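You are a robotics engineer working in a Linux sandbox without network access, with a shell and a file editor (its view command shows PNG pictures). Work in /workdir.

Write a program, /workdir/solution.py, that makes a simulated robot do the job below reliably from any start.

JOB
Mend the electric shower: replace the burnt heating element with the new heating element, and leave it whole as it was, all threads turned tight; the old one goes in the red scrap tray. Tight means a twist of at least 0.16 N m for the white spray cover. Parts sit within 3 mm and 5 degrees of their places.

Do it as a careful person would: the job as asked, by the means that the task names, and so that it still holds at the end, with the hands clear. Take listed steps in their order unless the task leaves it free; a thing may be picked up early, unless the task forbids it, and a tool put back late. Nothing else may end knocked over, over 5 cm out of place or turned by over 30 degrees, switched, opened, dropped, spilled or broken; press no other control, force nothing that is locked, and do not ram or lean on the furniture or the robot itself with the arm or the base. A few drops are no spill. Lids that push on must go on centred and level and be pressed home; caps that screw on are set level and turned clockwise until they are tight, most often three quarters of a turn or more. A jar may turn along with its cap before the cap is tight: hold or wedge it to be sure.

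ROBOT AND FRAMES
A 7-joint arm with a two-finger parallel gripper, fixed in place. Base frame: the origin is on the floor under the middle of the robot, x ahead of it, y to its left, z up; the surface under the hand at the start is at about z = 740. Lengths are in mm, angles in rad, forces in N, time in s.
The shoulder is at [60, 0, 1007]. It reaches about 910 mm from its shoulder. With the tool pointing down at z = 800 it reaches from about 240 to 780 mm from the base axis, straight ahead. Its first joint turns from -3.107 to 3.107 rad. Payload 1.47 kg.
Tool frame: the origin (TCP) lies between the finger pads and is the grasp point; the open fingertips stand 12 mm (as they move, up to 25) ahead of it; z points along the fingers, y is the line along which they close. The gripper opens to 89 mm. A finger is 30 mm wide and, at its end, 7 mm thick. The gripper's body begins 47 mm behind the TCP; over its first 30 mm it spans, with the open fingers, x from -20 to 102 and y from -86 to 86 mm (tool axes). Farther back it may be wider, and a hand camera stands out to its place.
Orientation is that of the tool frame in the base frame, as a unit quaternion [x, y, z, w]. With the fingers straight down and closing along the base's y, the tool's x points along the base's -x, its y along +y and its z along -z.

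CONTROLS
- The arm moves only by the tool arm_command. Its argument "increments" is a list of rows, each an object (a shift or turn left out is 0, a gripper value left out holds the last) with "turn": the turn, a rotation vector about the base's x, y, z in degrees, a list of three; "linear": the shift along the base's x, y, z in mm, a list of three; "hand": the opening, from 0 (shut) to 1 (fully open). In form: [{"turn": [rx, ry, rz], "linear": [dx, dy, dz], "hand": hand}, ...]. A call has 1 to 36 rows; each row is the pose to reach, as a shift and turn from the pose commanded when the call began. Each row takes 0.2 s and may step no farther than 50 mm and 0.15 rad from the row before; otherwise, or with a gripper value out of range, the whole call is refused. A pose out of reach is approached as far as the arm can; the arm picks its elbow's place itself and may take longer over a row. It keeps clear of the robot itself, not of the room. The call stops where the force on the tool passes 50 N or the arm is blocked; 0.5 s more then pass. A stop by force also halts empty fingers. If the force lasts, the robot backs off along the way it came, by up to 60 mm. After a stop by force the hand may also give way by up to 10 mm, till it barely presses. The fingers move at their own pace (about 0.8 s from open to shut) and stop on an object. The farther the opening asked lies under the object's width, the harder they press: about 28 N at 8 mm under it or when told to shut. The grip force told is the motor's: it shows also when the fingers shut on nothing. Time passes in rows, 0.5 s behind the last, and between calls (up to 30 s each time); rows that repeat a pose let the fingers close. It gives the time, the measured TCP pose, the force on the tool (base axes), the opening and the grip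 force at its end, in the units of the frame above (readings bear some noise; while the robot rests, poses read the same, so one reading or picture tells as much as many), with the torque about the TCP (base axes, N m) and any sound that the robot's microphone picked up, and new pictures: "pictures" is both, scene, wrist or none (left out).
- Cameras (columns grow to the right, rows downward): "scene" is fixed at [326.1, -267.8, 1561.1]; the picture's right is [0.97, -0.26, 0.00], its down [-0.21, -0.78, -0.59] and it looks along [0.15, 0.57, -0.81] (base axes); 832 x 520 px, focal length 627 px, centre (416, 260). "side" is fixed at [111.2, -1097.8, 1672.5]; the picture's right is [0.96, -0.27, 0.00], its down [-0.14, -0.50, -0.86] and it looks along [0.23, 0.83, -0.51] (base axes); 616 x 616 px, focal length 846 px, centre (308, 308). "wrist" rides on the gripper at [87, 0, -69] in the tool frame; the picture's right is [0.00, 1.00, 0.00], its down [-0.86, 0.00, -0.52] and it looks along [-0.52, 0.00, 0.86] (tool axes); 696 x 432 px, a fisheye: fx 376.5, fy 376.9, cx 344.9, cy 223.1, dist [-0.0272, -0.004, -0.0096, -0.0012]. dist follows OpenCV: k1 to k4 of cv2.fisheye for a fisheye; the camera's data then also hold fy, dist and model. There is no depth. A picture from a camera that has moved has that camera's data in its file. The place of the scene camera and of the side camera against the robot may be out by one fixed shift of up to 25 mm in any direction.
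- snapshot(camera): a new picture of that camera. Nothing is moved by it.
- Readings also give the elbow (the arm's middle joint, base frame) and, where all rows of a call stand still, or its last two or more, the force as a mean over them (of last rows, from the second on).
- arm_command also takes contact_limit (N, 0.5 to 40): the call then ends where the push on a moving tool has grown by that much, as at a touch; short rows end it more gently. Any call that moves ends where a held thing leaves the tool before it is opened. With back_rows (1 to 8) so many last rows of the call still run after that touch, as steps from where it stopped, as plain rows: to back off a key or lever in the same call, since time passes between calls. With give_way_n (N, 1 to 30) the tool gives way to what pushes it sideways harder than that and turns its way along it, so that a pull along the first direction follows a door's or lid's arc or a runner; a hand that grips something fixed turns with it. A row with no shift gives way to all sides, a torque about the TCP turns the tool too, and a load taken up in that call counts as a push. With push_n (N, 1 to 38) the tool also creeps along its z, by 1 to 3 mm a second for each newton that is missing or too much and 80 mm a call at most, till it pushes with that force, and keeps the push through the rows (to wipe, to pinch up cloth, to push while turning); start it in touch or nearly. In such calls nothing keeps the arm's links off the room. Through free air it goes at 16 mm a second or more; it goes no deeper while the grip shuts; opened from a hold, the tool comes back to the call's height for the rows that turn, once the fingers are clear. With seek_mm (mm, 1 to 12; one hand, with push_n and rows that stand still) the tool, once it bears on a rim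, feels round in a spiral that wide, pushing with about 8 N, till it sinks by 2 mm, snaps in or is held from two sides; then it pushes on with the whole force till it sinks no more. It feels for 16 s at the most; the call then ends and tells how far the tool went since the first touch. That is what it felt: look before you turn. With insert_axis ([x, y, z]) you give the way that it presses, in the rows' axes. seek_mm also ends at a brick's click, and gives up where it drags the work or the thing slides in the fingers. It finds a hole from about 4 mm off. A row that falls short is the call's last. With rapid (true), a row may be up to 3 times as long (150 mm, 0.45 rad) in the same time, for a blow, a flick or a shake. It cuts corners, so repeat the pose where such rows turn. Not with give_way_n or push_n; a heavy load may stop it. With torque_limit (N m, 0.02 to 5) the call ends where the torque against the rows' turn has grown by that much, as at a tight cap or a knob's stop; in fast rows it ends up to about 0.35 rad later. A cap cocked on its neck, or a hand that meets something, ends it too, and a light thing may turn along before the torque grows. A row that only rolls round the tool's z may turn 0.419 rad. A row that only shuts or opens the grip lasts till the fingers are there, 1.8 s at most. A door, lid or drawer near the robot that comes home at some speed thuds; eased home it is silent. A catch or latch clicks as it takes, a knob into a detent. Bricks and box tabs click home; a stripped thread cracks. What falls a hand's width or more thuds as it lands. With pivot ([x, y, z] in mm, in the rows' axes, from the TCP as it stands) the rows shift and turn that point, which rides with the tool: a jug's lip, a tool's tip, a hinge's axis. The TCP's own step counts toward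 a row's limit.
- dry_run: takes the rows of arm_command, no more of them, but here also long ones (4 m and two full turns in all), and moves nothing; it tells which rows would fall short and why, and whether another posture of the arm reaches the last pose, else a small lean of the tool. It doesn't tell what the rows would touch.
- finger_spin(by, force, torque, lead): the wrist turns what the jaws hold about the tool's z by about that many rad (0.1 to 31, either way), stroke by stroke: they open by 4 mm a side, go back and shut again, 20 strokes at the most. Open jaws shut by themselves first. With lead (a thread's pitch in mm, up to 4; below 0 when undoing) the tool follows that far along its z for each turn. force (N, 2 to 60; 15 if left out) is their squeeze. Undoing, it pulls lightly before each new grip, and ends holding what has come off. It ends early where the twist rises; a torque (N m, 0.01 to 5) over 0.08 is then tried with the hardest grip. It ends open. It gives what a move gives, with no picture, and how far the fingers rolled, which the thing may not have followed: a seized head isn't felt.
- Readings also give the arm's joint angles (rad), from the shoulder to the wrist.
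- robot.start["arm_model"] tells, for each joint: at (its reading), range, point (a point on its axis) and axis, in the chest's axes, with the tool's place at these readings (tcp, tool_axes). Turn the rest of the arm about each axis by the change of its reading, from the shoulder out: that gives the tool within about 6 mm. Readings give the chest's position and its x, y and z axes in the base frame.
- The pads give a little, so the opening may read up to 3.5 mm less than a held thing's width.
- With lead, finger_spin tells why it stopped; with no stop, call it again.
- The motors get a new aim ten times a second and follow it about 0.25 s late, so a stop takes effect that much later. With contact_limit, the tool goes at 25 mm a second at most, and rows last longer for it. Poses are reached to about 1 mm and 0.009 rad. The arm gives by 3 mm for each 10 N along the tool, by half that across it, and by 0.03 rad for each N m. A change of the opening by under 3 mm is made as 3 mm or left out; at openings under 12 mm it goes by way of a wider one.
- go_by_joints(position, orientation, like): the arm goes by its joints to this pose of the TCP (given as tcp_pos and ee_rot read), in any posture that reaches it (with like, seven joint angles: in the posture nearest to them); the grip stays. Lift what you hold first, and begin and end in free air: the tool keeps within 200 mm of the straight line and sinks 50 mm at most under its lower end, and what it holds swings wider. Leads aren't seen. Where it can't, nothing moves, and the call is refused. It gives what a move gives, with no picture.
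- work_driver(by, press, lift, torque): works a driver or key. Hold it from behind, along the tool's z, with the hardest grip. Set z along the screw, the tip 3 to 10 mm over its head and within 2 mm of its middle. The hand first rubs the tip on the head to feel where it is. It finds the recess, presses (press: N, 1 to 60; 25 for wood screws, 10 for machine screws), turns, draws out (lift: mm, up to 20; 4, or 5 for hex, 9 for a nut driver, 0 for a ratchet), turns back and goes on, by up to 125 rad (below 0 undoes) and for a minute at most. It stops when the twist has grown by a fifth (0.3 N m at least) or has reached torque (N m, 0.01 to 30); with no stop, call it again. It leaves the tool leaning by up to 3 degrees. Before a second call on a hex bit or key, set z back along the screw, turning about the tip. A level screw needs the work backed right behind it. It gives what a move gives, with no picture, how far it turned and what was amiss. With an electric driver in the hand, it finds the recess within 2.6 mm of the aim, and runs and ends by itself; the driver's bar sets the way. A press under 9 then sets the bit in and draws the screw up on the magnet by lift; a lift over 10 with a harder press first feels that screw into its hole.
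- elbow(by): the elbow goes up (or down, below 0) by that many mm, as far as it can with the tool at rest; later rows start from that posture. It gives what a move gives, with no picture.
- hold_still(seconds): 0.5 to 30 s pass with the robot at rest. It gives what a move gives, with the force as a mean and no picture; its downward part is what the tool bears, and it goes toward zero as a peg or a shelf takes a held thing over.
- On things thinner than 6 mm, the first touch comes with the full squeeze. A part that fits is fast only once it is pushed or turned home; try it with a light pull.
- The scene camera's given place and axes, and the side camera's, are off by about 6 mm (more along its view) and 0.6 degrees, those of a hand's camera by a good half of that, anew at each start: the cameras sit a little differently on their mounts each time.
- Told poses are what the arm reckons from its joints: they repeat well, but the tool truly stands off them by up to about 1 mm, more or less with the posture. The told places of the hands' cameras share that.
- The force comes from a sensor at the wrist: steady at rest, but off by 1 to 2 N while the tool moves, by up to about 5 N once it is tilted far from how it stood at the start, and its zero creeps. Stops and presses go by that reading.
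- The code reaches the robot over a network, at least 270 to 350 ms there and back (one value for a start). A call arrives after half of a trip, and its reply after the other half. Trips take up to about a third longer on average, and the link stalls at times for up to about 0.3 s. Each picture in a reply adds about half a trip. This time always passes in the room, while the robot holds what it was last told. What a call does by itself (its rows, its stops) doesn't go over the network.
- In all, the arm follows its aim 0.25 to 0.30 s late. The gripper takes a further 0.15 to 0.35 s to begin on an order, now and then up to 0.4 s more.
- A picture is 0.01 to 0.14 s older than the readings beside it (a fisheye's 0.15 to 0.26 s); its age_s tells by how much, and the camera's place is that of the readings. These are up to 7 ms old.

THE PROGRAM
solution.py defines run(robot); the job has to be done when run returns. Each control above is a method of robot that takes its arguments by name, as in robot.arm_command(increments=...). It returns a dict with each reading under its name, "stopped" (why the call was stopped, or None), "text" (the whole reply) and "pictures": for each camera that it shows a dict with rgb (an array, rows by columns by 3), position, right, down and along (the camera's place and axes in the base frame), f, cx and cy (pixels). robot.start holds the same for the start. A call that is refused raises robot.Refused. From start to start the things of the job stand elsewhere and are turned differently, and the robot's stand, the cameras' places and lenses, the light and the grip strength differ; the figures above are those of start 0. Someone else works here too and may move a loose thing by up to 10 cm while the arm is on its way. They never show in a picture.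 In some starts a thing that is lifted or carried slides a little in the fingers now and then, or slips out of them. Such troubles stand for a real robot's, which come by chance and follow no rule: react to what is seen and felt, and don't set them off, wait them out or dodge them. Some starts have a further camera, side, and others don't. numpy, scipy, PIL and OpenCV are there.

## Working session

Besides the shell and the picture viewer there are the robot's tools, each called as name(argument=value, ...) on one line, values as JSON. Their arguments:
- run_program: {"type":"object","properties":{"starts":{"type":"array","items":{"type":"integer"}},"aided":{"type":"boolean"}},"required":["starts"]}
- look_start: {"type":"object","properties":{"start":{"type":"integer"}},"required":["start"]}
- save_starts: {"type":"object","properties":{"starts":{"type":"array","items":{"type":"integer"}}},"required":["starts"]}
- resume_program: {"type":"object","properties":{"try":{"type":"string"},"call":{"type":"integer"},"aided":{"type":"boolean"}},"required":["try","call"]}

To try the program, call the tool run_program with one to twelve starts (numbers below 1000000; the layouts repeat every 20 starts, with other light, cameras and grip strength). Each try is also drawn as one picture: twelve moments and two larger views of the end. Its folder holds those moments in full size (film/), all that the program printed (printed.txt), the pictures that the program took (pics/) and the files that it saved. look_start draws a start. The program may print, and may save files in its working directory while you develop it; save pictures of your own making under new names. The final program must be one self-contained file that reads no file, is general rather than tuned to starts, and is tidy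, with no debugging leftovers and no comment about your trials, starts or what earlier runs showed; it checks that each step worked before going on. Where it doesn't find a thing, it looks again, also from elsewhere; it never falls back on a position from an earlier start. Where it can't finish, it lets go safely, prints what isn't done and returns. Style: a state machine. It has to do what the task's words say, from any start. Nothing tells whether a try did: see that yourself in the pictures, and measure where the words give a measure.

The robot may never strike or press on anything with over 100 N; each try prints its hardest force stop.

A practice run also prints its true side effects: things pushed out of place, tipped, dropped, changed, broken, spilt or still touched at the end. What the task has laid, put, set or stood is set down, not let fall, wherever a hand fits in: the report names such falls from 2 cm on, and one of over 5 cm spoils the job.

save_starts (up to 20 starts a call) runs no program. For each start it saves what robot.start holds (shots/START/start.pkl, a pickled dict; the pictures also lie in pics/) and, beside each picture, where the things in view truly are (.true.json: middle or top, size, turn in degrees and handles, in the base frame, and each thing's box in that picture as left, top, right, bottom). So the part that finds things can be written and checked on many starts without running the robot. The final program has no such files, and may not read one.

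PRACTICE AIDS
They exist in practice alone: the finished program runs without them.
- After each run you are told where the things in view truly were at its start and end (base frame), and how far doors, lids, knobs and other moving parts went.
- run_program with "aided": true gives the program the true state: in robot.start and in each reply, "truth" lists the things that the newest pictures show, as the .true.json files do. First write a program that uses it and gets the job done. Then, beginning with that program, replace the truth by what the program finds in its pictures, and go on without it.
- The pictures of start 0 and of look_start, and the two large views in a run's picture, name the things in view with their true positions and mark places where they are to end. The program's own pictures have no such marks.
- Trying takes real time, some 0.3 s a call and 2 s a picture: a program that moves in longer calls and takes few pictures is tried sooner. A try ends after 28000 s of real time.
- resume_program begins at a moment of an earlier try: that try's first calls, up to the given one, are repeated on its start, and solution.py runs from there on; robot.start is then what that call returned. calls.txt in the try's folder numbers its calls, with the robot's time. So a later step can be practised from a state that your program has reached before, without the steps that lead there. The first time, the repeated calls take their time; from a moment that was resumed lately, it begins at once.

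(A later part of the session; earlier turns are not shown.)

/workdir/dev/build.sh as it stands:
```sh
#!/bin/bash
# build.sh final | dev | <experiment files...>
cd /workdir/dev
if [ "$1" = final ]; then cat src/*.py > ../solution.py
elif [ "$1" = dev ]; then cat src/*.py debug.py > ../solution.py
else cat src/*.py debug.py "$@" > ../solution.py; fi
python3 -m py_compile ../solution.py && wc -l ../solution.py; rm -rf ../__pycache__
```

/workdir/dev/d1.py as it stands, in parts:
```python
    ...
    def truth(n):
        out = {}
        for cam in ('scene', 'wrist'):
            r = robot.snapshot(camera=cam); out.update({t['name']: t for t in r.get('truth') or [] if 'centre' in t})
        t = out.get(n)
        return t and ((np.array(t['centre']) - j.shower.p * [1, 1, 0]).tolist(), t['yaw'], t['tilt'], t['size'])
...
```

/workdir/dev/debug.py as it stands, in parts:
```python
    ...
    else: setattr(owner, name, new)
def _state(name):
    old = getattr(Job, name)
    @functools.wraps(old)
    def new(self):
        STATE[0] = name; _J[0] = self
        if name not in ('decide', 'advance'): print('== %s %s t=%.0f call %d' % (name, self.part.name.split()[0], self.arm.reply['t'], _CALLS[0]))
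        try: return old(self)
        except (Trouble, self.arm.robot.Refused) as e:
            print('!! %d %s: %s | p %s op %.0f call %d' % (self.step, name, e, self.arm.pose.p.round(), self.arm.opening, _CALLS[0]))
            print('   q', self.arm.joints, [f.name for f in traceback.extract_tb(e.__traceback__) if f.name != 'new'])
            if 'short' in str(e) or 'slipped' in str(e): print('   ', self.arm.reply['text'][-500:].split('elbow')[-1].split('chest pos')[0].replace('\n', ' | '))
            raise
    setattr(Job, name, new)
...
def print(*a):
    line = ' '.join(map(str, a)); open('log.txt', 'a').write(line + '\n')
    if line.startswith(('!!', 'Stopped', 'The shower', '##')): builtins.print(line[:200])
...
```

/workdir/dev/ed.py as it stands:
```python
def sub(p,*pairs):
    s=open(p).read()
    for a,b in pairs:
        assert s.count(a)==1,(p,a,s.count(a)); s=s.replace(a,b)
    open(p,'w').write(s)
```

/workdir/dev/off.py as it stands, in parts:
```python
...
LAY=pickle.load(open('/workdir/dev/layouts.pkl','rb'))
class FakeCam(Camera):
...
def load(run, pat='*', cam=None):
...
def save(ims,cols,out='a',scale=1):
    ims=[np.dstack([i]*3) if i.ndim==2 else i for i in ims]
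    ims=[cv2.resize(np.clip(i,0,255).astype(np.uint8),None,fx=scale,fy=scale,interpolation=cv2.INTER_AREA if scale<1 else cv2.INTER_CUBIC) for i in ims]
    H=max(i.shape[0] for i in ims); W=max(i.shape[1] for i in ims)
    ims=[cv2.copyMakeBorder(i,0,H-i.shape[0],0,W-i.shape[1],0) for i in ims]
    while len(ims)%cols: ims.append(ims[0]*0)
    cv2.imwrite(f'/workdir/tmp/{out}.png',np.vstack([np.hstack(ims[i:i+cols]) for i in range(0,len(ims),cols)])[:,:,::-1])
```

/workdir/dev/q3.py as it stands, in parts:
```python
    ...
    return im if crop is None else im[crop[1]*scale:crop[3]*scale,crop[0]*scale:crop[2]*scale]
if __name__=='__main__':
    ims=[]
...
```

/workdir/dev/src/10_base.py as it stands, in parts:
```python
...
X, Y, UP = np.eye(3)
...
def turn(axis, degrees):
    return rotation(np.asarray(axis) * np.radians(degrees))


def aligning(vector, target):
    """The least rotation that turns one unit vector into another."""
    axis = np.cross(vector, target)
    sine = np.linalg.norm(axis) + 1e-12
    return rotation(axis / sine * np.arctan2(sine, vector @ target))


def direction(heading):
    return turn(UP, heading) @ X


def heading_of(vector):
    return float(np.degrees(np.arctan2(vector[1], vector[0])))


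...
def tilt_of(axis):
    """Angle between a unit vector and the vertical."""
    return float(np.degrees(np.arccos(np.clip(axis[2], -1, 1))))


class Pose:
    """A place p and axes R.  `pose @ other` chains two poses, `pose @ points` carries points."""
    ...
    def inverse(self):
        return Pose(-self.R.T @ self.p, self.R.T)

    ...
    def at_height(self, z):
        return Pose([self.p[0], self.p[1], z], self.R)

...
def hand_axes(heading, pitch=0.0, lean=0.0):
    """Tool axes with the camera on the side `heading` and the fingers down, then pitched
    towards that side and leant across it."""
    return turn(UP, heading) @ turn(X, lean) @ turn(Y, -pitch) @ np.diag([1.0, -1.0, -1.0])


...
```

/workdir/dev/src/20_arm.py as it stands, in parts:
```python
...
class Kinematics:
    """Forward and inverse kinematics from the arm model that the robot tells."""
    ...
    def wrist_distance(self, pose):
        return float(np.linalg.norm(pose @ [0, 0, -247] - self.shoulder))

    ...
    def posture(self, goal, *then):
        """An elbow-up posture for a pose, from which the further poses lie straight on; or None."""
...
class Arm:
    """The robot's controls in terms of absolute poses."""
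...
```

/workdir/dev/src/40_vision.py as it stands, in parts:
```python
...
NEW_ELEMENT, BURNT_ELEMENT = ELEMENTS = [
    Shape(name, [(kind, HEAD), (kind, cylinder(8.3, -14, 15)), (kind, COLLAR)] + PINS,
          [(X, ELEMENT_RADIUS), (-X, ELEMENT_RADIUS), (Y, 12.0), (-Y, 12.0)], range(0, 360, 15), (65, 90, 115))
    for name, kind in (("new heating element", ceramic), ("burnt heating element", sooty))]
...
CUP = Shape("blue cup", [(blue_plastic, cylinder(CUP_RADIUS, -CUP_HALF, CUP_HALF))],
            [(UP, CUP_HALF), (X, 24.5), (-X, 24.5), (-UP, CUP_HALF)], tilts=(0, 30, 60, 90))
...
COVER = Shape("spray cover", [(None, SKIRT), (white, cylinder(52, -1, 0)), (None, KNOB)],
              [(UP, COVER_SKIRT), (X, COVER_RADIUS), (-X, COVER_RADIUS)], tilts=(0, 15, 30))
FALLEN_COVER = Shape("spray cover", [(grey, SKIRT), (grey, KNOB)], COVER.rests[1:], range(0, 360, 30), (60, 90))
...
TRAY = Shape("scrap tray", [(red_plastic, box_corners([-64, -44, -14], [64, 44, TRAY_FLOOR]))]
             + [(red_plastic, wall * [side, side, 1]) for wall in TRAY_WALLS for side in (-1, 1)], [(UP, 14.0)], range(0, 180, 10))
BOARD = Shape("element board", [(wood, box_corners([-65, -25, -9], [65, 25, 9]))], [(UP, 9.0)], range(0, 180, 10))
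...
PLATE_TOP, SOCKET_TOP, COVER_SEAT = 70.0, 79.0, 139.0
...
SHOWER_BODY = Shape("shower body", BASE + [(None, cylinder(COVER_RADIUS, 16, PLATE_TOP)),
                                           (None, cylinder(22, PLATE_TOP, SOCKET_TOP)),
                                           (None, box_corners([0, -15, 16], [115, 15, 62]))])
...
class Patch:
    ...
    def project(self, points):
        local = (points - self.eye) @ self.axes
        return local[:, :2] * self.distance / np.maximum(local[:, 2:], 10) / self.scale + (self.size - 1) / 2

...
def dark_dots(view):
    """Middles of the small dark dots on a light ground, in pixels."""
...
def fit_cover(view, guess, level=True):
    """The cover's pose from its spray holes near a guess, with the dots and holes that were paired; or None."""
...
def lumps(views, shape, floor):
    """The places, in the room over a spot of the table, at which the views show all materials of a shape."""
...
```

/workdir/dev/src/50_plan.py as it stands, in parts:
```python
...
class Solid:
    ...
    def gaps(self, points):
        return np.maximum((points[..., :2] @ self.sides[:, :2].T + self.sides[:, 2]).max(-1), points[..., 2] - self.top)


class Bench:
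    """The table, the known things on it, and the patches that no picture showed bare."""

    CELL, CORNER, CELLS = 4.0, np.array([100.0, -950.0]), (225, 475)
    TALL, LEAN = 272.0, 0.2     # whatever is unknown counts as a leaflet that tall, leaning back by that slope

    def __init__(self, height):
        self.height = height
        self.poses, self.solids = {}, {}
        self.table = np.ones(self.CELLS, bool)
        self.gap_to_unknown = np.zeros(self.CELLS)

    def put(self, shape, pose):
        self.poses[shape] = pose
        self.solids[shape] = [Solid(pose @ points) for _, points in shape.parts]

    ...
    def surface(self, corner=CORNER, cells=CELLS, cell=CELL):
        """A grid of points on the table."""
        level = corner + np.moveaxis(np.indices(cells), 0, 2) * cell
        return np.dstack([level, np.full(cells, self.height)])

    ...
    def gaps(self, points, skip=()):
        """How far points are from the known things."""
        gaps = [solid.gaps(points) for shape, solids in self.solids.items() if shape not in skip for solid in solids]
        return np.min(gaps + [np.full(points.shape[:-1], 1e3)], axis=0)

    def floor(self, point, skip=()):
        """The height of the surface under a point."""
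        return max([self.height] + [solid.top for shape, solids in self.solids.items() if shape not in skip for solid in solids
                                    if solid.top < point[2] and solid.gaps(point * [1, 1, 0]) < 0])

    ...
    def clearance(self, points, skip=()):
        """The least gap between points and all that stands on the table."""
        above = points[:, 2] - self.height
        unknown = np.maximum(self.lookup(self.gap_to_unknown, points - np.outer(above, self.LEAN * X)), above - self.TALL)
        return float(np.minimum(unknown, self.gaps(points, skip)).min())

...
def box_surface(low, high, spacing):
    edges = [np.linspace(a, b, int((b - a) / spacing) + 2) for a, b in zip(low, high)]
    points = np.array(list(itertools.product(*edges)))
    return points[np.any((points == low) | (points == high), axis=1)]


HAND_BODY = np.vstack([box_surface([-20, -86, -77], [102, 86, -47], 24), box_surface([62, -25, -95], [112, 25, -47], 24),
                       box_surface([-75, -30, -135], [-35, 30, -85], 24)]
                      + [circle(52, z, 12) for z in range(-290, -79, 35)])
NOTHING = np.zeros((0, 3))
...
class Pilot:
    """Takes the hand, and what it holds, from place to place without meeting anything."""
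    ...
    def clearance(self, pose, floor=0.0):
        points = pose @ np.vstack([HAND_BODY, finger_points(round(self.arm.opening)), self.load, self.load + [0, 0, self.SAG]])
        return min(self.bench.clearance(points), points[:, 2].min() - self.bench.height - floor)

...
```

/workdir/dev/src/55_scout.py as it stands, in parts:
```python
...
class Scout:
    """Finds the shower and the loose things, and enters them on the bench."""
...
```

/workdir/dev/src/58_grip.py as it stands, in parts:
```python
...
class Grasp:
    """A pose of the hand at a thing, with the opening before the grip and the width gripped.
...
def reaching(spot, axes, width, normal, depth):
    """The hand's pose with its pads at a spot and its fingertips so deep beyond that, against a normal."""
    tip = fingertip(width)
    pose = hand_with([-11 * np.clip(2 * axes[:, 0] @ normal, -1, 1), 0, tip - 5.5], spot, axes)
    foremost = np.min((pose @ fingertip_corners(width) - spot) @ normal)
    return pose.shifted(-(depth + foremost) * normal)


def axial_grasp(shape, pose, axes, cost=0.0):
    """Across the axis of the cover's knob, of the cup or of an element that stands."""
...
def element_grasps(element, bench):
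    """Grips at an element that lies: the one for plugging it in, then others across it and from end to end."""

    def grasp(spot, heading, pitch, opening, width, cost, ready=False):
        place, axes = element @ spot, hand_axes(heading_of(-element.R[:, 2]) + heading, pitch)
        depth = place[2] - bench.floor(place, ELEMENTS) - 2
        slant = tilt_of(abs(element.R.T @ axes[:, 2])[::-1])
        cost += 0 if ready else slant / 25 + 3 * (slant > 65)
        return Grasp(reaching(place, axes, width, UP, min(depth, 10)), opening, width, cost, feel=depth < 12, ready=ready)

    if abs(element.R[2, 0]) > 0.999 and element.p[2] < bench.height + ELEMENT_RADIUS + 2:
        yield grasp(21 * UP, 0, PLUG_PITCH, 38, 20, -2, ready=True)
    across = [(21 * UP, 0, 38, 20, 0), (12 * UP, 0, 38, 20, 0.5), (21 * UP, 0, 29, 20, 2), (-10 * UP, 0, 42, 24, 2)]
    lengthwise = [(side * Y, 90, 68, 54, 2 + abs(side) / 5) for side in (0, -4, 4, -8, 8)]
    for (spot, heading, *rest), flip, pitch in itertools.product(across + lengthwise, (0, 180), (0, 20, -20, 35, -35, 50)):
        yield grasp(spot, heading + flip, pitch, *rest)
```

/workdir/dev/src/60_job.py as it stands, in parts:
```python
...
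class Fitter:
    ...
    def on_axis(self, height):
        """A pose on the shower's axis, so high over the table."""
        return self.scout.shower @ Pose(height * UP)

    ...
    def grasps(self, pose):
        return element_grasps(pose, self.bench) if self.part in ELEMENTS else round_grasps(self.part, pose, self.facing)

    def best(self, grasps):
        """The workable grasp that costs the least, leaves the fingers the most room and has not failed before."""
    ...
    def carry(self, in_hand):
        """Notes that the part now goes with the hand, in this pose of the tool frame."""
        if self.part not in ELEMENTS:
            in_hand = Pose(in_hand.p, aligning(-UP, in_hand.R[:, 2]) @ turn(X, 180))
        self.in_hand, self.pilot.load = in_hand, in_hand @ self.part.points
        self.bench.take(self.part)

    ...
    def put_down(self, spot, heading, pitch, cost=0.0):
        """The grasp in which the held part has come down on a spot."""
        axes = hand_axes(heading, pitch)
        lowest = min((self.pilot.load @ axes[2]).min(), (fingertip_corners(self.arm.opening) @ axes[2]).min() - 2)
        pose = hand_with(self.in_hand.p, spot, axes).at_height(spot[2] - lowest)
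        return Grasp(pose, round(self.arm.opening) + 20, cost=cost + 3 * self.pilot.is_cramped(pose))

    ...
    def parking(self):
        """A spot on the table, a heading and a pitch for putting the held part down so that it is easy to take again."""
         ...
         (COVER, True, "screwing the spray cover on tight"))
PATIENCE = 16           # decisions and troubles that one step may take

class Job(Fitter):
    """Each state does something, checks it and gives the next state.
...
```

```bash
cd /workdir/dev; python3 - <<'E'
from ed import sub
sub('debug.py',
("            print('   q', self.arm.joints,", "            _dump(self)\n            print('   q', self.arm.joints,"),
("def _state(name):", '''_D = [0]
def _dump(j):
    b = j.bench; P = lambda p: p and (p.p, p.R); _D[0] += 1
    if _D[0] > 12: return
    start = {k: v for k, v in j.arm.robot.start.items() if k in ('arm_model', 'chest position', 'chest axes')}
    pickle.dump(dict(start=start, poses={s.name: P(p) for s, p in b.poses.items()}, table=b.table, gap=b.gap_to_unknown.astype(np.float32), height=b.height, shower=P(j.scout.shower), part=j.part.name,
                     in_hand=P(j.in_hand), pose=P(j.arm.pose), q=j.arm.joints, opening=j.arm.opening, holding=j.arm.holding, mount=P(j.camera.mount), step=j.step), open('bench%02d.pkl' % _D[0], 'wb'))
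def _state(name):'''))
E
cat >> off.py <<'E'
SHAPES={s.name:s for s in (NEW_ELEMENT,BURNT_ELEMENT,CUP,COVER,TRAY,BOARD,SHOWER_BODY)}
def job_from(run,n=1):
    d=pickle.load(open(f'/workdir/runs/{run}/bench{n:02d}.pkl','rb')); P=lambda p:p and Pose(*p)
    j=Job.__new__(Job); a=j.arm=Arm.__new__(Arm); a.kinematics=Kinematics(d['start']); a.pose=a.aim=P(d['pose']); a.joints=d['q']; a.opening=d['opening']; a.holding=d['holding']
    j.camera=FakeCam(); j.camera.arm=a; j.camera.mount=P(d['mount']); b=j.bench=Bench(d['height']); b.table=d['table']; b.gap_to_unknown=d['gap']
    for k,p in d['poses'].items(): b.put(SHAPES[k],P(p))
    j.pilot=Pilot(a,j.camera,b); j.scout=Scout(j.pilot); j.scout.shower=P(d['shower']); j.part=SHAPES[d['part']]; j.in_hand=None; j.failed_grasps=[]; j.step=d['step']; j.fitting=j.step>2
    if d['in_hand']: j.carry(P(d['in_hand']))
    return j
E
sed -i 's/^PATIENCE = 16 /PATIENCE = 16 /' src/60_job.py; echo "PATIENCE=3" > exp.py; ./build.sh exp.py
```

```text
1763 ../solution.py
```

run_program(starts=[401], aided=true)

```text
start 401: the program ran to its end; ended at 407 s after 160 calls; force stops 0; side effects: none; picture: runs/042_start401/film.png
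truly, at the start (base frame, mm): new heating element middle [618.0, 488.0, 749.0], turned 41.0 degrees; white spray cover middle [570.0, 350.0, 850.0], turned -90.0 degrees; red scrap tray top [441.0, 206.0, 744.0], turned -123.0 degrees; red scrap tray middle [441.0, 206.0, 754.0], turned -123.0 degrees
truly, at the end (base frame, mm): new heating element middle [618.0, 488.0, 749.0], turned 41.0 degrees; blue chamber cup middle [299.0, 530.0, 771.0], turned -90.0 degrees; white spray cover middle [321.0, 350.0, 787.0], turned 145.0 degrees; burnt heating element middle [445.0, 216.0, 753.0], turned 144.0 degrees; red scrap tray top [441.0, 206.0, 744.0], turned -123.0 degrees; element board middle [510.0, 540.0, 749.0], turned -90.0 degrees; leaflet middle [813.0, 429.0, 873.0], turned -85.0 degrees; red scrap tray middle [441.0, 206.0, 754.0], turned -123.0 degrees
!! 3 pick: there is no room for the hand with the new heating element | p [611. 494. 885.] op 89 call 148
!! 3 pick: there is no room for the hand with the new heating element | p [610. 493. 885.] op 89 call 157
Stopped: there is no room for the hand with the new heating element.  Not done: plugging the new heating element in; putting the blue cup back on; screwing the spray cover on tight
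```

```bash
cd /workdir/dev; ls ../runs/042_start401/*.pkl | grep bench; tail -25 ../runs/042_start401/log.txt | cut -c1-200; cat > w1.py <<'E'
from off import *
j=job_from(sys.argv[1],int(sys.argv[2]) if len(sys.argv)>2 else 1)
pose=j.bench.poses[j.part]; print(pose.p,'z axis',pose.R[:,2],'h',j.bench.height)
k=j.arm.kinematics
rows=[]
for g in j.grasps(pose):
    body=g.pose@HAND_BODY
    rows.append((g.cost,np.degrees(np.arcsin(g.pose.R[2,0])),heading_of(np.cross(g.pose.R[:,1],-UP)),g.opening,body[:,2].min()-j.bench.height,j.bench.clearance(body),j.bench.clearance(g.fingers,[j.part]),k.wrist_distance(g.hover),k.posture(g.hover,g.pose) is not None))
print('cost pitch head open low body fingers wrist ik')
for r in sorted(rows)[:int(sys.argv[3]) if len(sys.argv)>3 else 40]: print(' '.join('%6.1f'%x for x in r))
E
OMP_NUM_THREADS=1 python3 w1.py 042_start401 1 60
```

```text
../runs/042_start401/bench01.pkl
../runs/042_start401/bench02.pkl
   touch -2.1 [448.3 217.3 784.3] F [-0.2  0.1  0.3]
   release burnt heating element [448.3 217.3 784.3] T 0.0
   UNWIND [447.9 217.1 844.2] [-1.67 -0.88  2.03  1.7   0.4   1.55  2.34]
   unwound [ 0.47  0.06  0.05  1.56 -0.    1.52  0.  ]
   measure 19 scrap tray at [440.9 205.5 755.5] tilt 0.0 err [-0.1 -0.5  1.5] (yaw -123.0 tilt 0) agree [0.89]
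== locate burnt t=330 call 136
   measure 20 burnt heating element at [444.5 216.1 750.5] tilt 90.0 err [-0.5  0.1 -2.5] (yaw 144.0 tilt 90) agree [0.66 0.39]
   recognise 20 burnt heating element at [444.5 216.1 750.5] tilt 90.0 err [-0.5  0.1 -2.5] (yaw 144.0 tilt 90) agree [0.66 0.39]
== locate new t=341 call 142
   measure 23 new heating element at [617.3 489.1 750.5] tilt 90.0 err [-0.7  1.1  1.5] (yaw 41.0 tilt 90) agree [0.86 0.6 ]
   recognise 23 new heating element at [617.3 489.1 750.5] tilt 90.0 err [-0.7  1.1  1.5] (yaw 41.0 tilt 90) agree [0.86 0.6 ]
== pick new t=355 call 148
!! 3 pick: there is no room for the hand with the new heating element | p [611. 494. 885.] op 89 call 148
   q [ 0.74  0.88  0.05  1.04 -0.23  0.99  0.68] ['pick', 'approach', '<lambda>', 'best']
== recover new t=355 call 148
   release new heating element [610.7 493.7 885.3] T -0.02
== locate new t=377 call 151
   measure 26 new heating element at [617.2 489.  750.5] tilt 90.0 err [-0.8  1.   1.5] (yaw 41.0 tilt 90) agree [0.88 0.6 ]
   recognise 26 new heating element at [617.2 489.  750.5] tilt 90.0 err [-0.8  1.   1.5] (yaw 41.0 tilt 90) agree [0.88 0.6 ]
== pick new t=385 call 157
!! 3 pick: there is no room for the hand with the new heating element | p [610. 493. 885.] op 89 call 157
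   q [ 0.72  0.88  0.09  1.04 -0.26  0.99  0.69] ['pick', 'approach', '<lambda>', 'best']
== give_up new t=385 call 157
   release new heating element [610.3 493.2 885.3] T -0.01
Stopped: there is no room for the hand with the new heating element.  Not done: plugging the new heating element in; putting the blue cup back on; screwing the spray cover on tight
[617.27 489.06 750.5 ] z axis [ 0.65 -0.76  0.  ] h 741.5
cost pitch head open low body fingers wrist ik
  -2.0   55.0  130.4   38.0   15.6  -15.9    3.5  774.4    0.0
   0.0    0.0  -49.6   38.0   73.5    0.0    6.7  744.4    0.0
   0.0    0.0  130.4   38.0   73.5    3.5    6.7  744.4    0.0
   0.5    0.0  -49.6   38.0   73.5    0.0   11.2  744.3    0.0
   0.5    0.0  130.4   38.0   73.5    3.5   11.2  744.3    0.0
   0.8   20.0  -49.6   38.0   67.4    0.0    3.3  747.1    0.0
   0.8  -20.0  130.4   38.0   36.0   11.1    3.3  747.1    0.0
   0.8  -20.0  -49.6   38.0   36.0  -11.8    8.2  749.3    0.0
   0.8   20.0  130.4   38.0   67.4   -2.6    8.2  749.3    0.0
   1.3   20.0  -49.6   38.0   67.4    0.0   10.2  748.0    0.0
   1.3  -20.0  130.4   38.0   36.0   15.4   10.2  748.0    0.0
   1.3  -20.0  -49.6   38.0   36.0  -15.0   10.9  748.2    0.0
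   1.3   20.0  130.4   38.0   67.4   -2.6   10.9  748.2    0.0
   1.4   35.0  -49.6   38.0   57.2    8.0    2.3  753.7    0.0
   1.4  -35.0  130.4   38.0    4.9   -7.4    2.3  753.7    0.0
   1.4  -35.0  -49.6   38.0    4.9  -15.4    6.9  757.4    0.0
   1.4   35.0  130.4   38.0   57.2  -12.3    6.9  757.4    0.0
   1.9   35.0  -49.6   38.0   57.2   12.0    9.2  755.3    0.0
   1.9  -35.0  130.4   38.0    4.9   -7.5    9.2  755.3    0.0
   1.9  -35.0  -49.6   38.0    4.9  -16.4   11.1  755.6    0.0
   1.9   35.0  130.4   38.0   57.2  -12.3   11.1  755.6    0.0
   2.0   50.0  -49.6   38.0   26.4    8.4    8.0  764.6    0.0
   2.0   50.0  130.4   38.0   26.4  -16.2    4.6  769.6    0.0
   2.0    0.0 -139.6   68.0   70.6    0.6    9.5  744.1    0.0
   2.0    0.0  -49.6   29.0   73.5    0.0    9.6  744.4    0.0
   2.0    0.0  -49.6   42.0   73.4    0.0   25.1  744.6    0.0
   2.0    0.0   40.4   68.0   70.6    0.0    9.5  744.1    0.0
   2.0    0.0  130.4   29.0   73.5    3.5    9.6  744.4    0.0
   2.0    0.0  130.4   42.0   73.4   19.7   25.1  744.6    0.0
   2.5   50.0  -49.6   38.0   26.4    8.4   12.0  766.8    0.0
   2.5   50.0  130.4   38.0   26.4  -16.0    6.9  767.3    0.0
   2.8  -20.0   40.4   68.0   33.3    0.0    8.0  826.0    0.0
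   2.8   20.0 -139.6   68.0   64.8    8.0    8.0  826.0    0.0
   2.8   20.0  -49.6   29.0   67.4    0.0    6.1  747.1    0.0
   2.8   20.0  -49.6   42.0   67.4    5.7   25.7  750.8    0.0
   2.8  -20.0  130.4   29.0   36.0   11.1    6.1  747.1    0.0
   2.8  -20.0  130.4   42.0   35.9   17.9   25.7  750.8    0.0
   2.8  -20.0  -49.6   29.0   36.0  -11.8   10.6  749.3    0.0
   2.8  -20.0  -49.6   42.0   35.9  -15.7   18.3  746.0    0.0
   2.8   20.0  130.4   29.0   67.4   -2.6   10.6  749.3    0.0
   2.8   20.0  130.4   42.0   67.4    8.1   18.3  746.0    0.0
   2.8  -20.0 -139.6   68.0   33.3  -33.3    9.8  660.6    0.0
   2.8   20.0   40.4   68.0   64.8    4.0    9.8  660.6    1.0
   2.8    0.0 -139.6   68.0   70.6    0.6    6.9  740.2    0.0
   2.8    0.0 -139.6   68.0   70.6    0.6   12.1  748.1    0.0
   2.8    0.0   40.4   68.0   70.6    0.0    6.9  740.2    0.0
   2.8    0.0   40.4   68.0   70.6    0.0   12.1  748.1    0.0
   3.4  -35.0   40.4   68.0    2.6    0.0    7.5  883.5    0.0
   3.4   35.0 -139.6   68.0   54.9    0.0    7.5  883.5    0.0
   3.4   35.0  -49.6   29.0   57.2    8.0    5.1  753.7    0.0
   3.4   35.0  -49.6   42.0   57.2   24.0   24.8  759.8    0.0
   3.4  -35.0  130.4   29.0    4.9   -7.4    5.1  753.7    0.0
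   3.4  -35.0  130.4   42.0    4.9  -13.1   24.8  759.8    0.0
   3.4  -35.0  -49.6   29.0    4.9  -15.4   10.0  757.4    0.0
   3.4  -35.0  -49.6   42.0    4.9  -16.2   11.4  751.7    0.0
   3.4   35.0  130.4   29.0   57.2  -12.3   10.0  757.4    0.0
   3.4   35.0  130.4   42.0   57.2   -0.1   11.4  751.7    0.0
   3.4  -35.0 -139.6   68.0    2.6  -44.0    8.9  599.9    0.0
   3.4   35.0   40.4   68.0   54.9   -9.0    8.9  599.9    1.0
   3.6  -20.0   40.4   68.0   33.3    0.0    5.4  822.0    0.0
```

```bash
cd /workdir/dev; cat > l1.py <<'E'
from off import *
def lean_of(run):
    vs=load(run)[:7]; T={}
    for v in load(run): T.update(v.truth)
    t=T.get('leaflet')
    if not t: return
    c=np.array(t['centre'],float); n=direction(t['yaw']+90); s=direction(t['yaw'])
    res=[]
    u,h=np.meshgrid(np.arange(-150,150,3.),np.arange(10,200,3.))
    for back in np.arange(60,130,2.):
      for lean in np.arange(0.1,1.0,0.04):
        P=np.r_[c[:2],740]-back*n+u[...,None]*s+h[...,None]*(UP+lean*n)
        ims=[]
        for v in vs:
            px=v.project(P).astype(np.float32); cl=cv2.remap(v.clear,px,None,cv2.INTER_NEAREST)>0
            if cl.mean()>0.6: ims.append((cv2.remap(v.colour[...,2].copy(),px,None,cv2.INTER_LINEAR),cl))
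        sc=[np.corrcoef(a[m&k],b[m&k])[0,1] for (a,m),(b,k) in itertools.combinations(ims,2) if (m&k).sum()>1000]
        if sc: res.append((round(float(np.mean(sc)),2),float(back),round(float(lean),2),len(sc)))
    print(run,t['centre'],t['yaw'],t.get('size'),t['tilt'],sorted(res)[::-1][:2])
for r in sys.argv[1:]: lean_of(r)
E
OMP_NUM_THREADS=1 timeout 500 python3 l1.py 042_start401 037_start0 037_start9 037_start13 037_start4
```

```text
042_start401 [813.0, 429.0, 873.0] -85.0 [420.0, 193.0, 265.0] 0 [(0.83, 96.0, 0.54, 3), (0.82, 100.0, 0.58, 3)]
037_start0 [778.0, 399.0, 873.0] -81.0 [420.0, 193.0, 265.0] 0 [(0.94, 100.0, 0.58, 3), (0.93, 102.0, 0.62, 3)]
037_start9 [785.0, 385.0, 873.0] -91.0 [420.0, 193.0, 265.0] 0 [(0.96, 96.0, 0.58, 3), (0.96, 92.0, 0.54, 3)]
037_start13 [779.0, 471.0, 873.0] -82.0 [420.0, 193.0, 265.0] 0 [(0.88, 98.0, 0.58, 3), (0.88, 94.0, 0.54, 3)]
037_start4 [763.0, -21.0, 873.0] -96.0 [420.0, 193.0, 265.0] 0 [(0.95, 98.0, 0.58, 15), (0.95, 96.0, 0.58, 15)]
```

```bash
cd /workdir/dev; python3 - <<'E'
from off import *
print(type(LAY), list(LAY)[:3] if isinstance(LAY,dict) else len(LAY))
for k in range(20):
    L=LAY[k]
    g=lambda n:(L[n]['centre'][:2],L[n]['yaw']) if n in L and 'centre' in L[n] else None
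    s=np.array(L['white spray cover']['centre'][:2])
    print(k,s,*[(n[:6],(np.array(g(n)[0])-s).tolist(),g(n)[1]) for n in ('new heating element','red scrap tray','leaflet') if g(n)])
j=job_from('042_start401')
save([np.dstack([j.bench.table*120,j.bench.table*200,np.clip(j.bench.gap_to_unknown,0,255)])[::-1,::-1]],1,scale=2)
E
```

```text
<class 'dict'> [0, 1, 2]
0 [570. 150.] ('new he', [-87.0, 76.0], -98.0)
1 [570. 350.] ('new he', [48.0, 138.0], 41.0)
2 [570. 250.] ('new he', [-100.0, 53.0], -178.0) ('red sc', [-86.0, -182.0], -55.0)
3 [570. 400.] ('new he', [8.0, 221.0], 125.0)
4 [ 570. -350.] ('new he', [-121.0, 210.0], 102.0) ('leafle', [193.0, 329.0], -96.0)
5 [570. 250.] ('new he', [-138.0, 213.0], 164.0)
6 [570. 250.] ('new he', [-136.0, 150.0], -102.0) ('red sc', [-43.0, -191.0], -125.0)
7 [570. 300.] ('new he', [48.0, 99.0], 88.0) ('red sc', [-11.0, -214.0], -123.0)
8 [570. 350.] ('new he', [-98.0, 7.0], 151.0)
9 [570.  50.] ('new he', [-29.0, 102.0], 85.0)
10 [570. 350.] ('new he', [-45.0, 105.0], -87.0) ('red sc', [-168.0, -111.0], -116.0)
11 [570. 300.] ('new he', [-126.0, 153.0], 71.0)
12 [570. 250.] ('new he', [29.0, 188.0], -119.0) ('red sc', [-153.0, -155.0], -122.0)
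13 [570. 350.] ('new he', [34.0, 171.0], -71.0)
14 [570. 400.] ('new he', [24.0, 204.0], -46.0) ('red sc', [-49.0, -230.0], -87.0)
15 [570. 300.] ('new he', [-97.0, 17.0], -19.0)
16 [570. 250.] ('new he', [-133.0, 99.0], -108.0) ('red sc', [-65.0, -194.0], -119.0)
17 [570. 350.] ('new he', [-113.0, 14.0], -32.0) ('red sc', [10.0, -249.0], -57.0)
18 [570. 250.] ('new he', [-135.0, 137.0], -11.0) ('red sc', [-99.0, -195.0], -100.0)
19 [570. 250.] ('new he', [-106.0, 91.0], -61.0) ('red sc', [-145.0, -200.0], -110.0)
```

View /workdir/tmp/a.png

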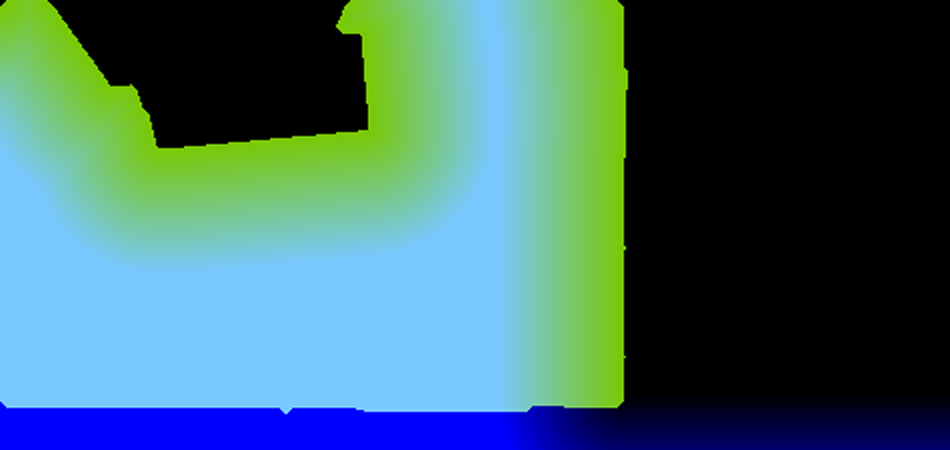

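```bash
cd /workdir/dev; cat > w2.py <<'E'
from off import *
import copy, collections
J0=job_from('042_start401')
def make(seed):
    rng=np.random.default_rng(seed); j=copy.copy(J0); b=j.bench=Bench(741.5); j.arm=copy.copy(J0.arm); j.pilot=Pilot(j.arm,j.camera,b); j.scout=Scout(j.pilot)
    y=rng.choice([150,350,250,400,-350,250,250,300,350,50,350,300,250,350,400,300,250,350,250,250,-250,-150,200]); s=j.scout.shower=Pose([570,y,741.5],turn(UP,90 if J0.scout.shower.R[1,0]>0.5 else heading_of(J0.scout.shower.R[:,0])))
    b.put(SHOWER_BODY,s); b.put(BOARD,Pose([510,y+190,750],turn(UP,90)))
    while True:
        t=Pose([570+rng.uniform(-170,60),y+rng.uniform(-256,-110),755],turn(UP,rng.uniform(-125,-55)))
        if b.gaps(t@box_surface(np.array([-64,-44,-14]),np.array([64,44,14]),10)).min()>8: break
    b.put(TRAY,t)
    while True:
        e=Pose([570+rng.uniform(-140,50),y+rng.uniform(0,225),750.5],turn(UP,rng.uniform(0,360))@NEW_ELEMENT.lying.R)
        if b.gaps(e@box_surface(np.array([-9,-13,-27]),np.array([9,13,27]),5)).min()>3: break
    b.put(NEW_ELEMENT,e)
    c=np.array([rng.uniform(763,867),y+rng.uniform(50,335),741.5]); yaw=rng.uniform(-96,-81); n,a=direction(yaw+90),direction(yaw)
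    g=b.surface(); u,w=(g-c)@a,(g-c)@n
    leaf=(np.abs(u)<214+0.3*(w+97))&(w>-101); b.table=(g[...,0]>190)&~leaf&(g[...,1]>y-650)&(g[...,1]<y+700)
    unknown=~b.table; unknown[:28]=False; b.gap_to_unknown=ndimage.distance_transform_edt(~unknown)*b.CELL
    j.leaflet=c; return j,rng
def park(j,part,pose,grasp=None):
    j.part=part; grasp=grasp or axial_grasp(part,pose,hand_axes(j.facing)); j.arm.opening=grasp.width; j.carry(grasp.pose.inverse()@pose)
    spot,h,p=j.parking(); new=j.put_down(spot,h,p).pose@j.in_hand; j.bench.put(part,new); j.in_hand=None; j.pilot.load=NOTHING; j.arm.opening=89
    return new
def desc(j,g): return 'pitch %.0f lean %.0f open %d cost %.1f fingers %.1f'%(np.degrees(np.arcsin(g.pose.R[2,0])),np.degrees(np.arcsin(g.pose.R[2,1])),g.opening,g.cost,j.bench.clearance(g.fingers,[j.part]))
def test(seed):
    j,rng=make(seed); stage='cover'; e=j.bench.poses[NEW_ELEMENT]
    info=f'{seed} y {j.scout.shower.p[1]} el {(e.p-j.scout.shower.p)[:2].round()} head {heading_of(e.R[:,2]):.0f} leaf {j.leaflet[:2].round()}'
    try:
        park(j,COVER,j.on_axis(COVER_SEAT)); stage='cup'; park(j,CUP,j.on_axis(101)); stage='element'; j.part=NEW_ELEMENT
        for n in range(3):
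            pose=j.bench.poses[NEW_ELEMENT]; g=j.best(j.grasps(pose))
            if n==0: first=desc(j,g); cl=j.bench.clearance(g.fingers,[j.part])
            if g.ready: return ('ok%d'%n if cl>3 else 'tight'),info+' '+first
            stage='park element'; new=park(j,NEW_ELEMENT,pose,g)
            up=min(NEW_ELEMENT.rests,key=lambda r:tilt_of(new.R@r[0])); j.bench.put(NEW_ELEMENT,Pose(new.p,aligning(new.R@up[0],UP)@new.R).at_height(j.bench.height+up[1])); stage='regrasp'
        return 'loop',info
    except Trouble as t: return stage,info+' '+str(t)
if __name__=='__main__':
    import multiprocessing as mp
    with mp.Pool(2) as P: R=P.map(test,range(int(sys.argv[1]),int(sys.argv[2])))
    print(collections.Counter(r[0] for r in R))
    for r in R:
        if not r[0].startswith('ok'): print(*r)
E
python3 -c "
from off import *
print(job_from('042_start401').scout.shower.R)"
sed -i 's/TALL, LEAN = 272.0, 0.2  /TALL, LEAN = 272.0, 0.45 /' src/50_plan.py; time OMP_NUM_THREADS=1 timeout 560 python3 w2.py 0 160 | cut -c1-150
```

```text
[[ 1. -0.  0.]
 [ 0.  1.  0.]
 [ 0.  0.  1.]]
Counter({'ok1': 126, 'ok0': 32, 'tight': 2})
tight 1 y 350.0 el [  3. 121.] head -61 leaf [845. 486.] pitch 0 lean 0 open 42 cost 2.0 fingers 1.5
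tight 95 y 350.0 el [  8. 178.] head -30 leaf [790. 542.] pitch 20 lean 0 open 68 cost 4.4 fingers 1.9
real	0m31.033s
user	0m56.108s
sys	0m0.674s
```

```bash
cd /workdir/dev; sed -i 's/(0, 180), (0, 20, -20, 35, -35, 50))/(0, 180), (0, 10, -10, 20, -20, 35, -35, 50))/' src/58_grip.py; time OMP_NUM_THREADS=1 timeout 560 python3 w2.py 0 1000 | cut -c1-150;  OMP_NUM_THREADS=1 python3 w1.py 042_start401 1 200 | awk '$9==1.0'
```

```text
Counter({'ok1': 794, 'ok0': 178, 'element': 18, 'tight': 10})
tight 1 y 350.0 el [  3. 121.] head -61 leaf [845. 486.] pitch 0 lean 0 open 42 cost 2.0 fingers 1.5
tight 95 y 350.0 el [  8. 178.] head -30 leaf [790. 542.] pitch 20 lean 0 open 68 cost 4.4 fingers 1.9
element 174 y 350.0 el [ 30. 190.] head 66 leaf [764. 663.] there is no room for the hand with the new heating element
element 200 y 150.0 el [ 33. 119.] head -139 leaf [778. 327.] there is no room for the hand with the new heating element
element 308 y 400.0 el [  7. 174.] head -18 leaf [844. 564.] there is no room for the hand with the new heating element
tight 322 y 250.0 el [-14. 105.] head -171 leaf [815. 427.] pitch 0 lean 0 open 68 cost 2.8 fingers 2.6
element 351 y 350.0 el [-87.  84.] head -100 leaf [845. 521.] there is no room for the hand with the new heating element
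element 372 y 350.0 el [ 42. 165.] head -41 leaf [772. 662.] there is no room for the hand with the new heating element
element 376 y 350.0 el [ -9. 118.] head -109 leaf [773. 565.] there is no room for the hand with the new heating element
element 391 y 400.0 el [  4. 125.] head 31 leaf [816. 584.] there is no room for the hand with the new heating element
tight 428 y 250.0 el [  2. 129.] head 139 leaf [774. 483.] pitch 35 lean 0 open 38 cost 1.9 fingers 2.9
element 432 y 350.0 el [-91.  94.] head -110 leaf [835. 549.] there is no room for the hand with the new heating element
element 440 y 400.0 el [  7. 126.] head -65 leaf [841. 452.] there is no room for the hand with the new heating element
element 486 y 350.0 el [  2. 221.] head 148 leaf [805. 570.] there is no room for the hand with the new heating element
tight 505 y 250.0 el [  8. 115.] head -152 leaf [797. 530.] pitch 0 lean 0 open 68 cost 3.6 fingers 2.4
element 517 y 350.0 el [ 50. 153.] head -81 leaf [785. 618.] there is no room for the hand with the new heating element
tight 533 y 350.0 el [  9. 143.] head -170 leaf [832. 588.] pitch 0 lean 0 open 68 cost 2.8 fingers 1.5
element 566 y 400.0 el [ 44. 149.] head 101 leaf [796. 647.] there is no room for the hand with the new heating element
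element 568 y 350.0 el [  3. 133.] head 17 leaf [810. 596.] there is no room for the hand with the new heating element
element 569 y 300.0 el [ 48. 115.] head 31 leaf [770. 620.] there is no room for the hand with the new heating element
tight 604 y -350.0 el [ -4. 119.] head 109 leaf [ 764. -269.] pitch 10 lean 0 open 42 cost 2.4 fingers 1.7
tight 629 y 250.0 el [-11. 112.] head 20 leaf [842. 550.] pitch 10 lean 0 open 68 cost 3.2 fingers 2.7
tight 672 y -250.0 el [ -8. 136.] head 115 leaf [799.  84.] pitch 35 lean 0 open 68 cost 5.0 fingers 1.7
element 940 y 400.0 el [ 22. 143.] head -148 leaf [771. 477.] there is no room for the hand with the new heating element
element 948 y 400.0 el [-14. 129.] head 91 leaf [817. 620.] there is no room for the hand with the new heating element
tight 982 y 300.0 el [-93.  85.] head -121 leaf [829. 447.] pitch 0 lean 0 open 68 cost 3.6 fingers 1.5
element 986 y 250.0 el [-95.  92.] head 43 leaf [833. 558.] there is no room for the hand with the new heating element
element 990 y -150.0 el [ 41. 143.] head 89 leaf [769. 117.] there is no room for the hand with the new heating element
   2.4   10.0   40.4   68.0   68.7   11.3    9.6  702.3    1.0
   2.8   20.0   40.4   68.0   64.8   11.7    9.8  660.6    1.0
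   3.2   10.0   40.4   68.0   68.7    8.0   12.2  706.2    1.0
   3.2   10.0   40.4   68.0   68.7   16.0    7.9  698.3    1.0
   3.4   35.0   40.4   68.0   54.9   -9.0    8.9  599.9    1.0
   3.6   20.0   40.4   68.0   64.8   11.7    8.2  656.6    1.0
   3.6   20.0   40.4   68.0   64.8   11.7   12.4  664.6    1.0
   4.0   50.0   40.4   68.0   24.6  -11.2    5.8  547.2    1.0
   4.0   10.0   40.4   68.0   68.7    5.7   14.8  710.2    1.0
   4.0   10.0   40.4   68.0   68.7   20.0    5.3  694.3    1.0
   4.2   35.0   40.4   68.0   54.9  -10.0    6.3  595.9    1.0
   4.2   35.0   40.4   68.0   54.9   -7.4   11.5  603.9    1.0
   4.4   20.0   40.4   68.0   64.8   11.7    6.3  652.6    1.0
   4.4   20.0   40.4   68.0   64.8   11.7   14.9  668.6    1.0
   4.8   50.0   40.4   68.0   24.6  -11.6    5.8  551.2    1.0
   4.8   50.0   40.4   68.0   24.6  -11.4    4.0  543.2    1.0
   5.0   35.0   40.4   68.0   54.9  -11.0    5.2  591.9    1.0
   5.0   35.0   40.4   68.0   54.9   -5.7   11.5  607.9    1.0
   5.6   50.0   40.4   68.0   24.6  -11.6    1.4  539.2    1.0
   5.6   50.0   40.4   68.0   24.6  -11.5    7.9  555.2    1.0
real	4m2.842s
user	7m39.237s
sys	0m3.492s
```

```bash
cd /workdir/dev; cat > w3.py <<'E'
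from w2 import *
import off
F=[174,200,308,351,372,376,391,432,440,486,517,566,568,569,940,948,986,990,1,95,533,604,672,982]
def gen(element,bench,spec):
    def grasp(spot, heading, pitch, opening, width, cost, ready=False):
        place, axes = element @ spot, hand_axes(heading_of(-element.R[:, 2]) + heading, pitch)
        depth = place[2] - bench.floor(place, ELEMENTS) - 2
        return Grasp(reaching(place, axes, width, UP, min(depth, 10)), opening, width, cost, feel=depth < 12, ready=ready)
    for (spot,heading,*rest),flip,pitch in itertools.product(spec,(0,180),(0,10,-10,20,-20,35,-35,50)): yield grasp(spot,heading+flip,pitch,*rest)
SPECS={'obl20':[(z*UP,h,42,20,3) for z in (18,) for h in (20,-20)],'obl20mid':[(z*UP,h,44,20,3) for z in (0,) for h in (20,-20)],'obl30':[(z*UP,h,46,20,3) for z in (18,0) for h in (30,-30)],
 'mid':[(0*UP,0,28,17,3)],'narrow':[(21*UP,0,26,20,3),(0*UP,0,24,17,3)],'tip':[(32*UP,0,29,20,3)],'len15':[(0*UP,90+h,70,54,3) for h in (15,-15)],'len62':[(s*Y,90,61,54,3) for s in (0,-6,6,-12,12)]}
def t(seed):
    j,_=make(seed); j.part=NEW_ELEMENT; e=j.bench.poses[NEW_ELEMENT]; out=[]
    for n,s in SPECS.items():
        try: g=j.best(gen(e,j.bench,s)); out.append('%s:%.1f'%(n,j.bench.clearance(g.fingers,[j.part])))
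        except Trouble: pass
    gs=list(j.grasps(e)); k=j.arm.kinematics
    return seed,'fing',sum(j.bench.clearance(g.fingers,[j.part])>=1.5 for g in gs),'body',sum(j.bench.clearance(g.pose@HAND_BODY)>=9 for g in gs),'reach',sum(k.wrist_distance(g.hover)<722 for g in gs),' '.join(out)
import multiprocessing as mp
with mp.Pool(2) as P:
    for r in P.imap(t,F): print(*r)
E
OMP_NUM_THREADS=1 python3 w3.py
```

```text
174 fing 142 body 21 reach 27 obl30:21.4 len15:25.5
200 fing 20 body 18 reach 133 obl20mid:2.5 obl30:5.4 len15:1.7 len62:3.4
308 fing 66 body 100 reach 29 obl20:28.0 obl20mid:17.3 obl30:30.2 len62:2.8
351 fing 4 body 53 reach 134 narrow:2.0 len62:3.7
372 fing 114 body 8 reach 33 obl20:12.0 obl20mid:24.0 obl30:12.0
376 fing 0 body 35 reach 98 obl20:2.1 mid:3.8 narrow:5.0
391 fing 75 body 55 reach 53 obl20:16.8 obl20mid:5.8 obl30:16.6 tip:15.4
432 fing 35 body 57 reach 133 obl20:3.5 obl30:2.1 mid:4.6 narrow:5.2
440 fing 29 body 39 reach 60 obl20:8.2 obl20mid:7.8 obl30:8.3 mid:10.7 narrow:11.0
486 fing 22 body 119 reach 27 obl20:4.7 obl20mid:11.4 obl30:16.5 len62:2.9
517 fing 145 body 1 reach 52 len15:14.9 len62:16.5
566 fing 144 body 47 reach 37 obl30:31.5 len15:15.4
568 fing 60 body 44 reach 77 obl20:16.5 obl20mid:6.5 obl30:18.3 len15:1.5 len62:1.6
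569 fing 57 body 7 reach 101 len62:4.5
940 fing 132 body 23 reach 27 obl20:7.9 obl30:6.3
948 fing 18 body 34 reach 65 len15:1.6
986 fing 15 body 47 reach 140 obl20mid:4.3 obl30:1.9 len62:3.9
990 fing 145 body 0 reach 140 obl20:25.5 obl20mid:25.5 obl30:25.5
1 fing 5 body 40 reach 96 obl20:2.5 obl20mid:5.1 obl30:6.1 mid:9.0 narrow:10.8
95 fing 78 body 76 reach 47 obl20:31.3 obl20mid:20.8 obl30:34.2 len15:1.9 len62:7.2
533 fing 70 body 48 reach 78 obl20:9.2 obl20mid:17.3 obl30:11.3 len62:5.1
604 fing 5 body 30 reach 145 obl20mid:2.8 obl30:2.5 mid:5.2 narrow:6.4
672 fing 10 body 38 reach 145 obl30:4.6 narrow:1.7 len62:1.7
982 fing 48 body 47 reach 141 obl20:3.3 obl30:8.0 len62:5.3
```

```bash
cd /workdir/dev; python3 - <<'E'
from ed import sub
sub('src/58_grip.py',
('''    across = [(21 * UP, 0, 38, 20, 0), (12 * UP, 0, 38, 20, 0.5), (21 * UP, 0, 29, 20, 2), (-10 * UP, 0, 42, 24, 2)]
    lengthwise = [(side * Y, 90, 68, 54, 2 + abs(side) / 5) for side in (0, -4, 4, -8, 8)]
    for (spot, heading, *rest), flip, pitch in itertools.product(across + lengthwise, (0, 180), (0, 10, -10, 20, -20, 35, -35, 50)):
''','''    across = [(21 * UP, 0, 38, 20, 0), (12 * UP, 0, 38, 20, 0.5), (-10 * UP, 0, 42, 24, 2),
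              (21 * UP, 0, 29, 20, 2), (4 * UP, 0, 28, 19, 3)]
    oblique = [(along * UP, heading, 44, 20, 5) for along in (18, 0) for heading in (25, -25)]
    lengthwise = [(side * Y, 90, opening, 54, cost + abs(side) / 5)
                  for side in (0, -4, 4, -8, 8) for opening, cost in ((68, 2), (62, 4))]
    for (spot, heading, *rest), flip, pitch in itertools.product(
            across + oblique + lengthwise, (0, 180), (0, 10, -10, 20, -20, 35, -35, 50)):
'''),
('"""Grips at an element that lies: the one for plugging it in, then others across it and from end to end."""','"""Grips at an element that lies: the one for plugging it in, then others across it, aslant and from end to end."""'))
E
cat > w4.py <<'E'
from w2 import *
for s in [174,200,308,351,372,376,391,432,440,486,517,566,568,569,940,948,986,990]: t=time.time(); print(*test(s),'%.1fs'%(time.time()-t))
E
OMP_NUM_THREADS=1 python3 w4.py | cut -c1-150
cat > b1.py <<'E'
from off import *
vs=load('040_start5',[16,17,18]); floor=vs[0].d['floor']; print(floor,[v.truth.get('white spray cover',{}).get('centre') for v in vs])
print(lumps(vs,COVER,floor), lumps(vs,FALLEN_COVER,floor))
t=np.array([v.truth['white spray cover']['centre'] for v in vs if 'white spray cover' in v.truth][0])+[0,0,29.5]
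for v in vs:
    r=fit_cover(v,Pose(t),level=False); print(len(dark_dots(v)),r and (r[0].p,len(r[1])))
save([v.rgb for v in vs],3,scale=0.6)
E
OMP_NUM_THREADS=1 python3 b1.py
```

```text
ok1 174 y 350.0 el [ 30. 190.] head 66 leaf [764. 663.] pitch 35 lean 0 open 44 cost 6.4 fingers 21.4 0.6s
ok1 200 y 150.0 el [ 33. 119.] head -139 leaf [778. 327.] pitch 10 lean 0 open 44 cost 5.4 fingers 4.0 1.3s
ok1 308 y 400.0 el [  7. 174.] head -18 leaf [844. 564.] pitch 20 lean 0 open 44 cost 5.8 fingers 21.5 1.9s
tight 351 y 350.0 el [-87.  84.] head -100 leaf [845. 521.] pitch -10 lean 0 open 62 cost 4.4 fingers 2.5 0.5s
ok1 372 y 350.0 el [ 42. 165.] head -41 leaf [772. 662.] pitch -20 lean 0 open 44 cost 5.8 fingers 24.0 4.0s
ok1 376 y 350.0 el [ -9. 118.] head -109 leaf [773. 565.] pitch 10 lean 0 open 28 cost 3.4 fingers 3.8 0.5s
ok1 391 y 400.0 el [  4. 125.] head 31 leaf [816. 584.] pitch 10 lean 0 open 44 cost 5.4 fingers 17.5 0.5s
ok1 432 y 350.0 el [-91.  94.] head -110 leaf [835. 549.] pitch -20 lean 0 open 28 cost 3.8 fingers 3.5 0.7s
ok1 440 y 400.0 el [  7. 126.] head -65 leaf [841. 452.] pitch 20 lean 0 open 28 cost 3.8 fingers 8.0 0.6s
ok1 486 y 350.0 el [  2. 221.] head 148 leaf [805. 570.] pitch 35 lean 0 open 44 cost 6.4 fingers 14.0 0.4s
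element 517 y 350.0 el [ 50. 153.] head -81 leaf [785. 618.] there is no room for the hand with the new heating element 0.4s
ok1 566 y 400.0 el [ 44. 149.] head 101 leaf [796. 647.] pitch 20 lean 0 open 44 cost 5.8 fingers 31.5 0.6s
ok1 568 y 350.0 el [  3. 133.] head 17 leaf [810. 596.] pitch 10 lean 0 open 44 cost 5.4 fingers 18.0 0.5s
element 569 y 300.0 el [ 48. 115.] head 31 leaf [770. 620.] there is no room for the hand with the new heating element 0.4s
ok1 940 y 400.0 el [ 22. 143.] head -148 leaf [771. 477.] pitch 20 lean 0 open 44 cost 5.8 fingers 7.7 0.6s
element 948 y 400.0 el [-14. 129.] head 91 leaf [817. 620.] there is no room for the hand with the new heating element 0.5s
ok1 986 y 250.0 el [-95.  92.] head 43 leaf [833. 558.] pitch 50 lean 0 open 44 cost 7.0 fingers 4.3 0.6s
ok1 990 y -150.0 el [ 41. 143.] head 89 leaf [769. 117.] pitch -20 lean 0 open 44 cost 5.8 fingers 28.0 0.7s
[320.63 249.19 740.4 ] [[358.0, 303.0, 787.0], [358.0, 303.0, 787.0], [358.0, 303.0, 787.0]]
[array([350.71, 347.49, 796.9 ])] [array([200.63, 183.77, 892.41]), array([200.63, 347.49, 892.41]), array([364.35, 320.2 , 796.9 ])]
85 (array([358.07, 303.21, 816.87]), 50)
111 (array([357.83, 303.11, 817.39]), 50)
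80 (array([358.24, 303.5 , 817.08]), 49)
```

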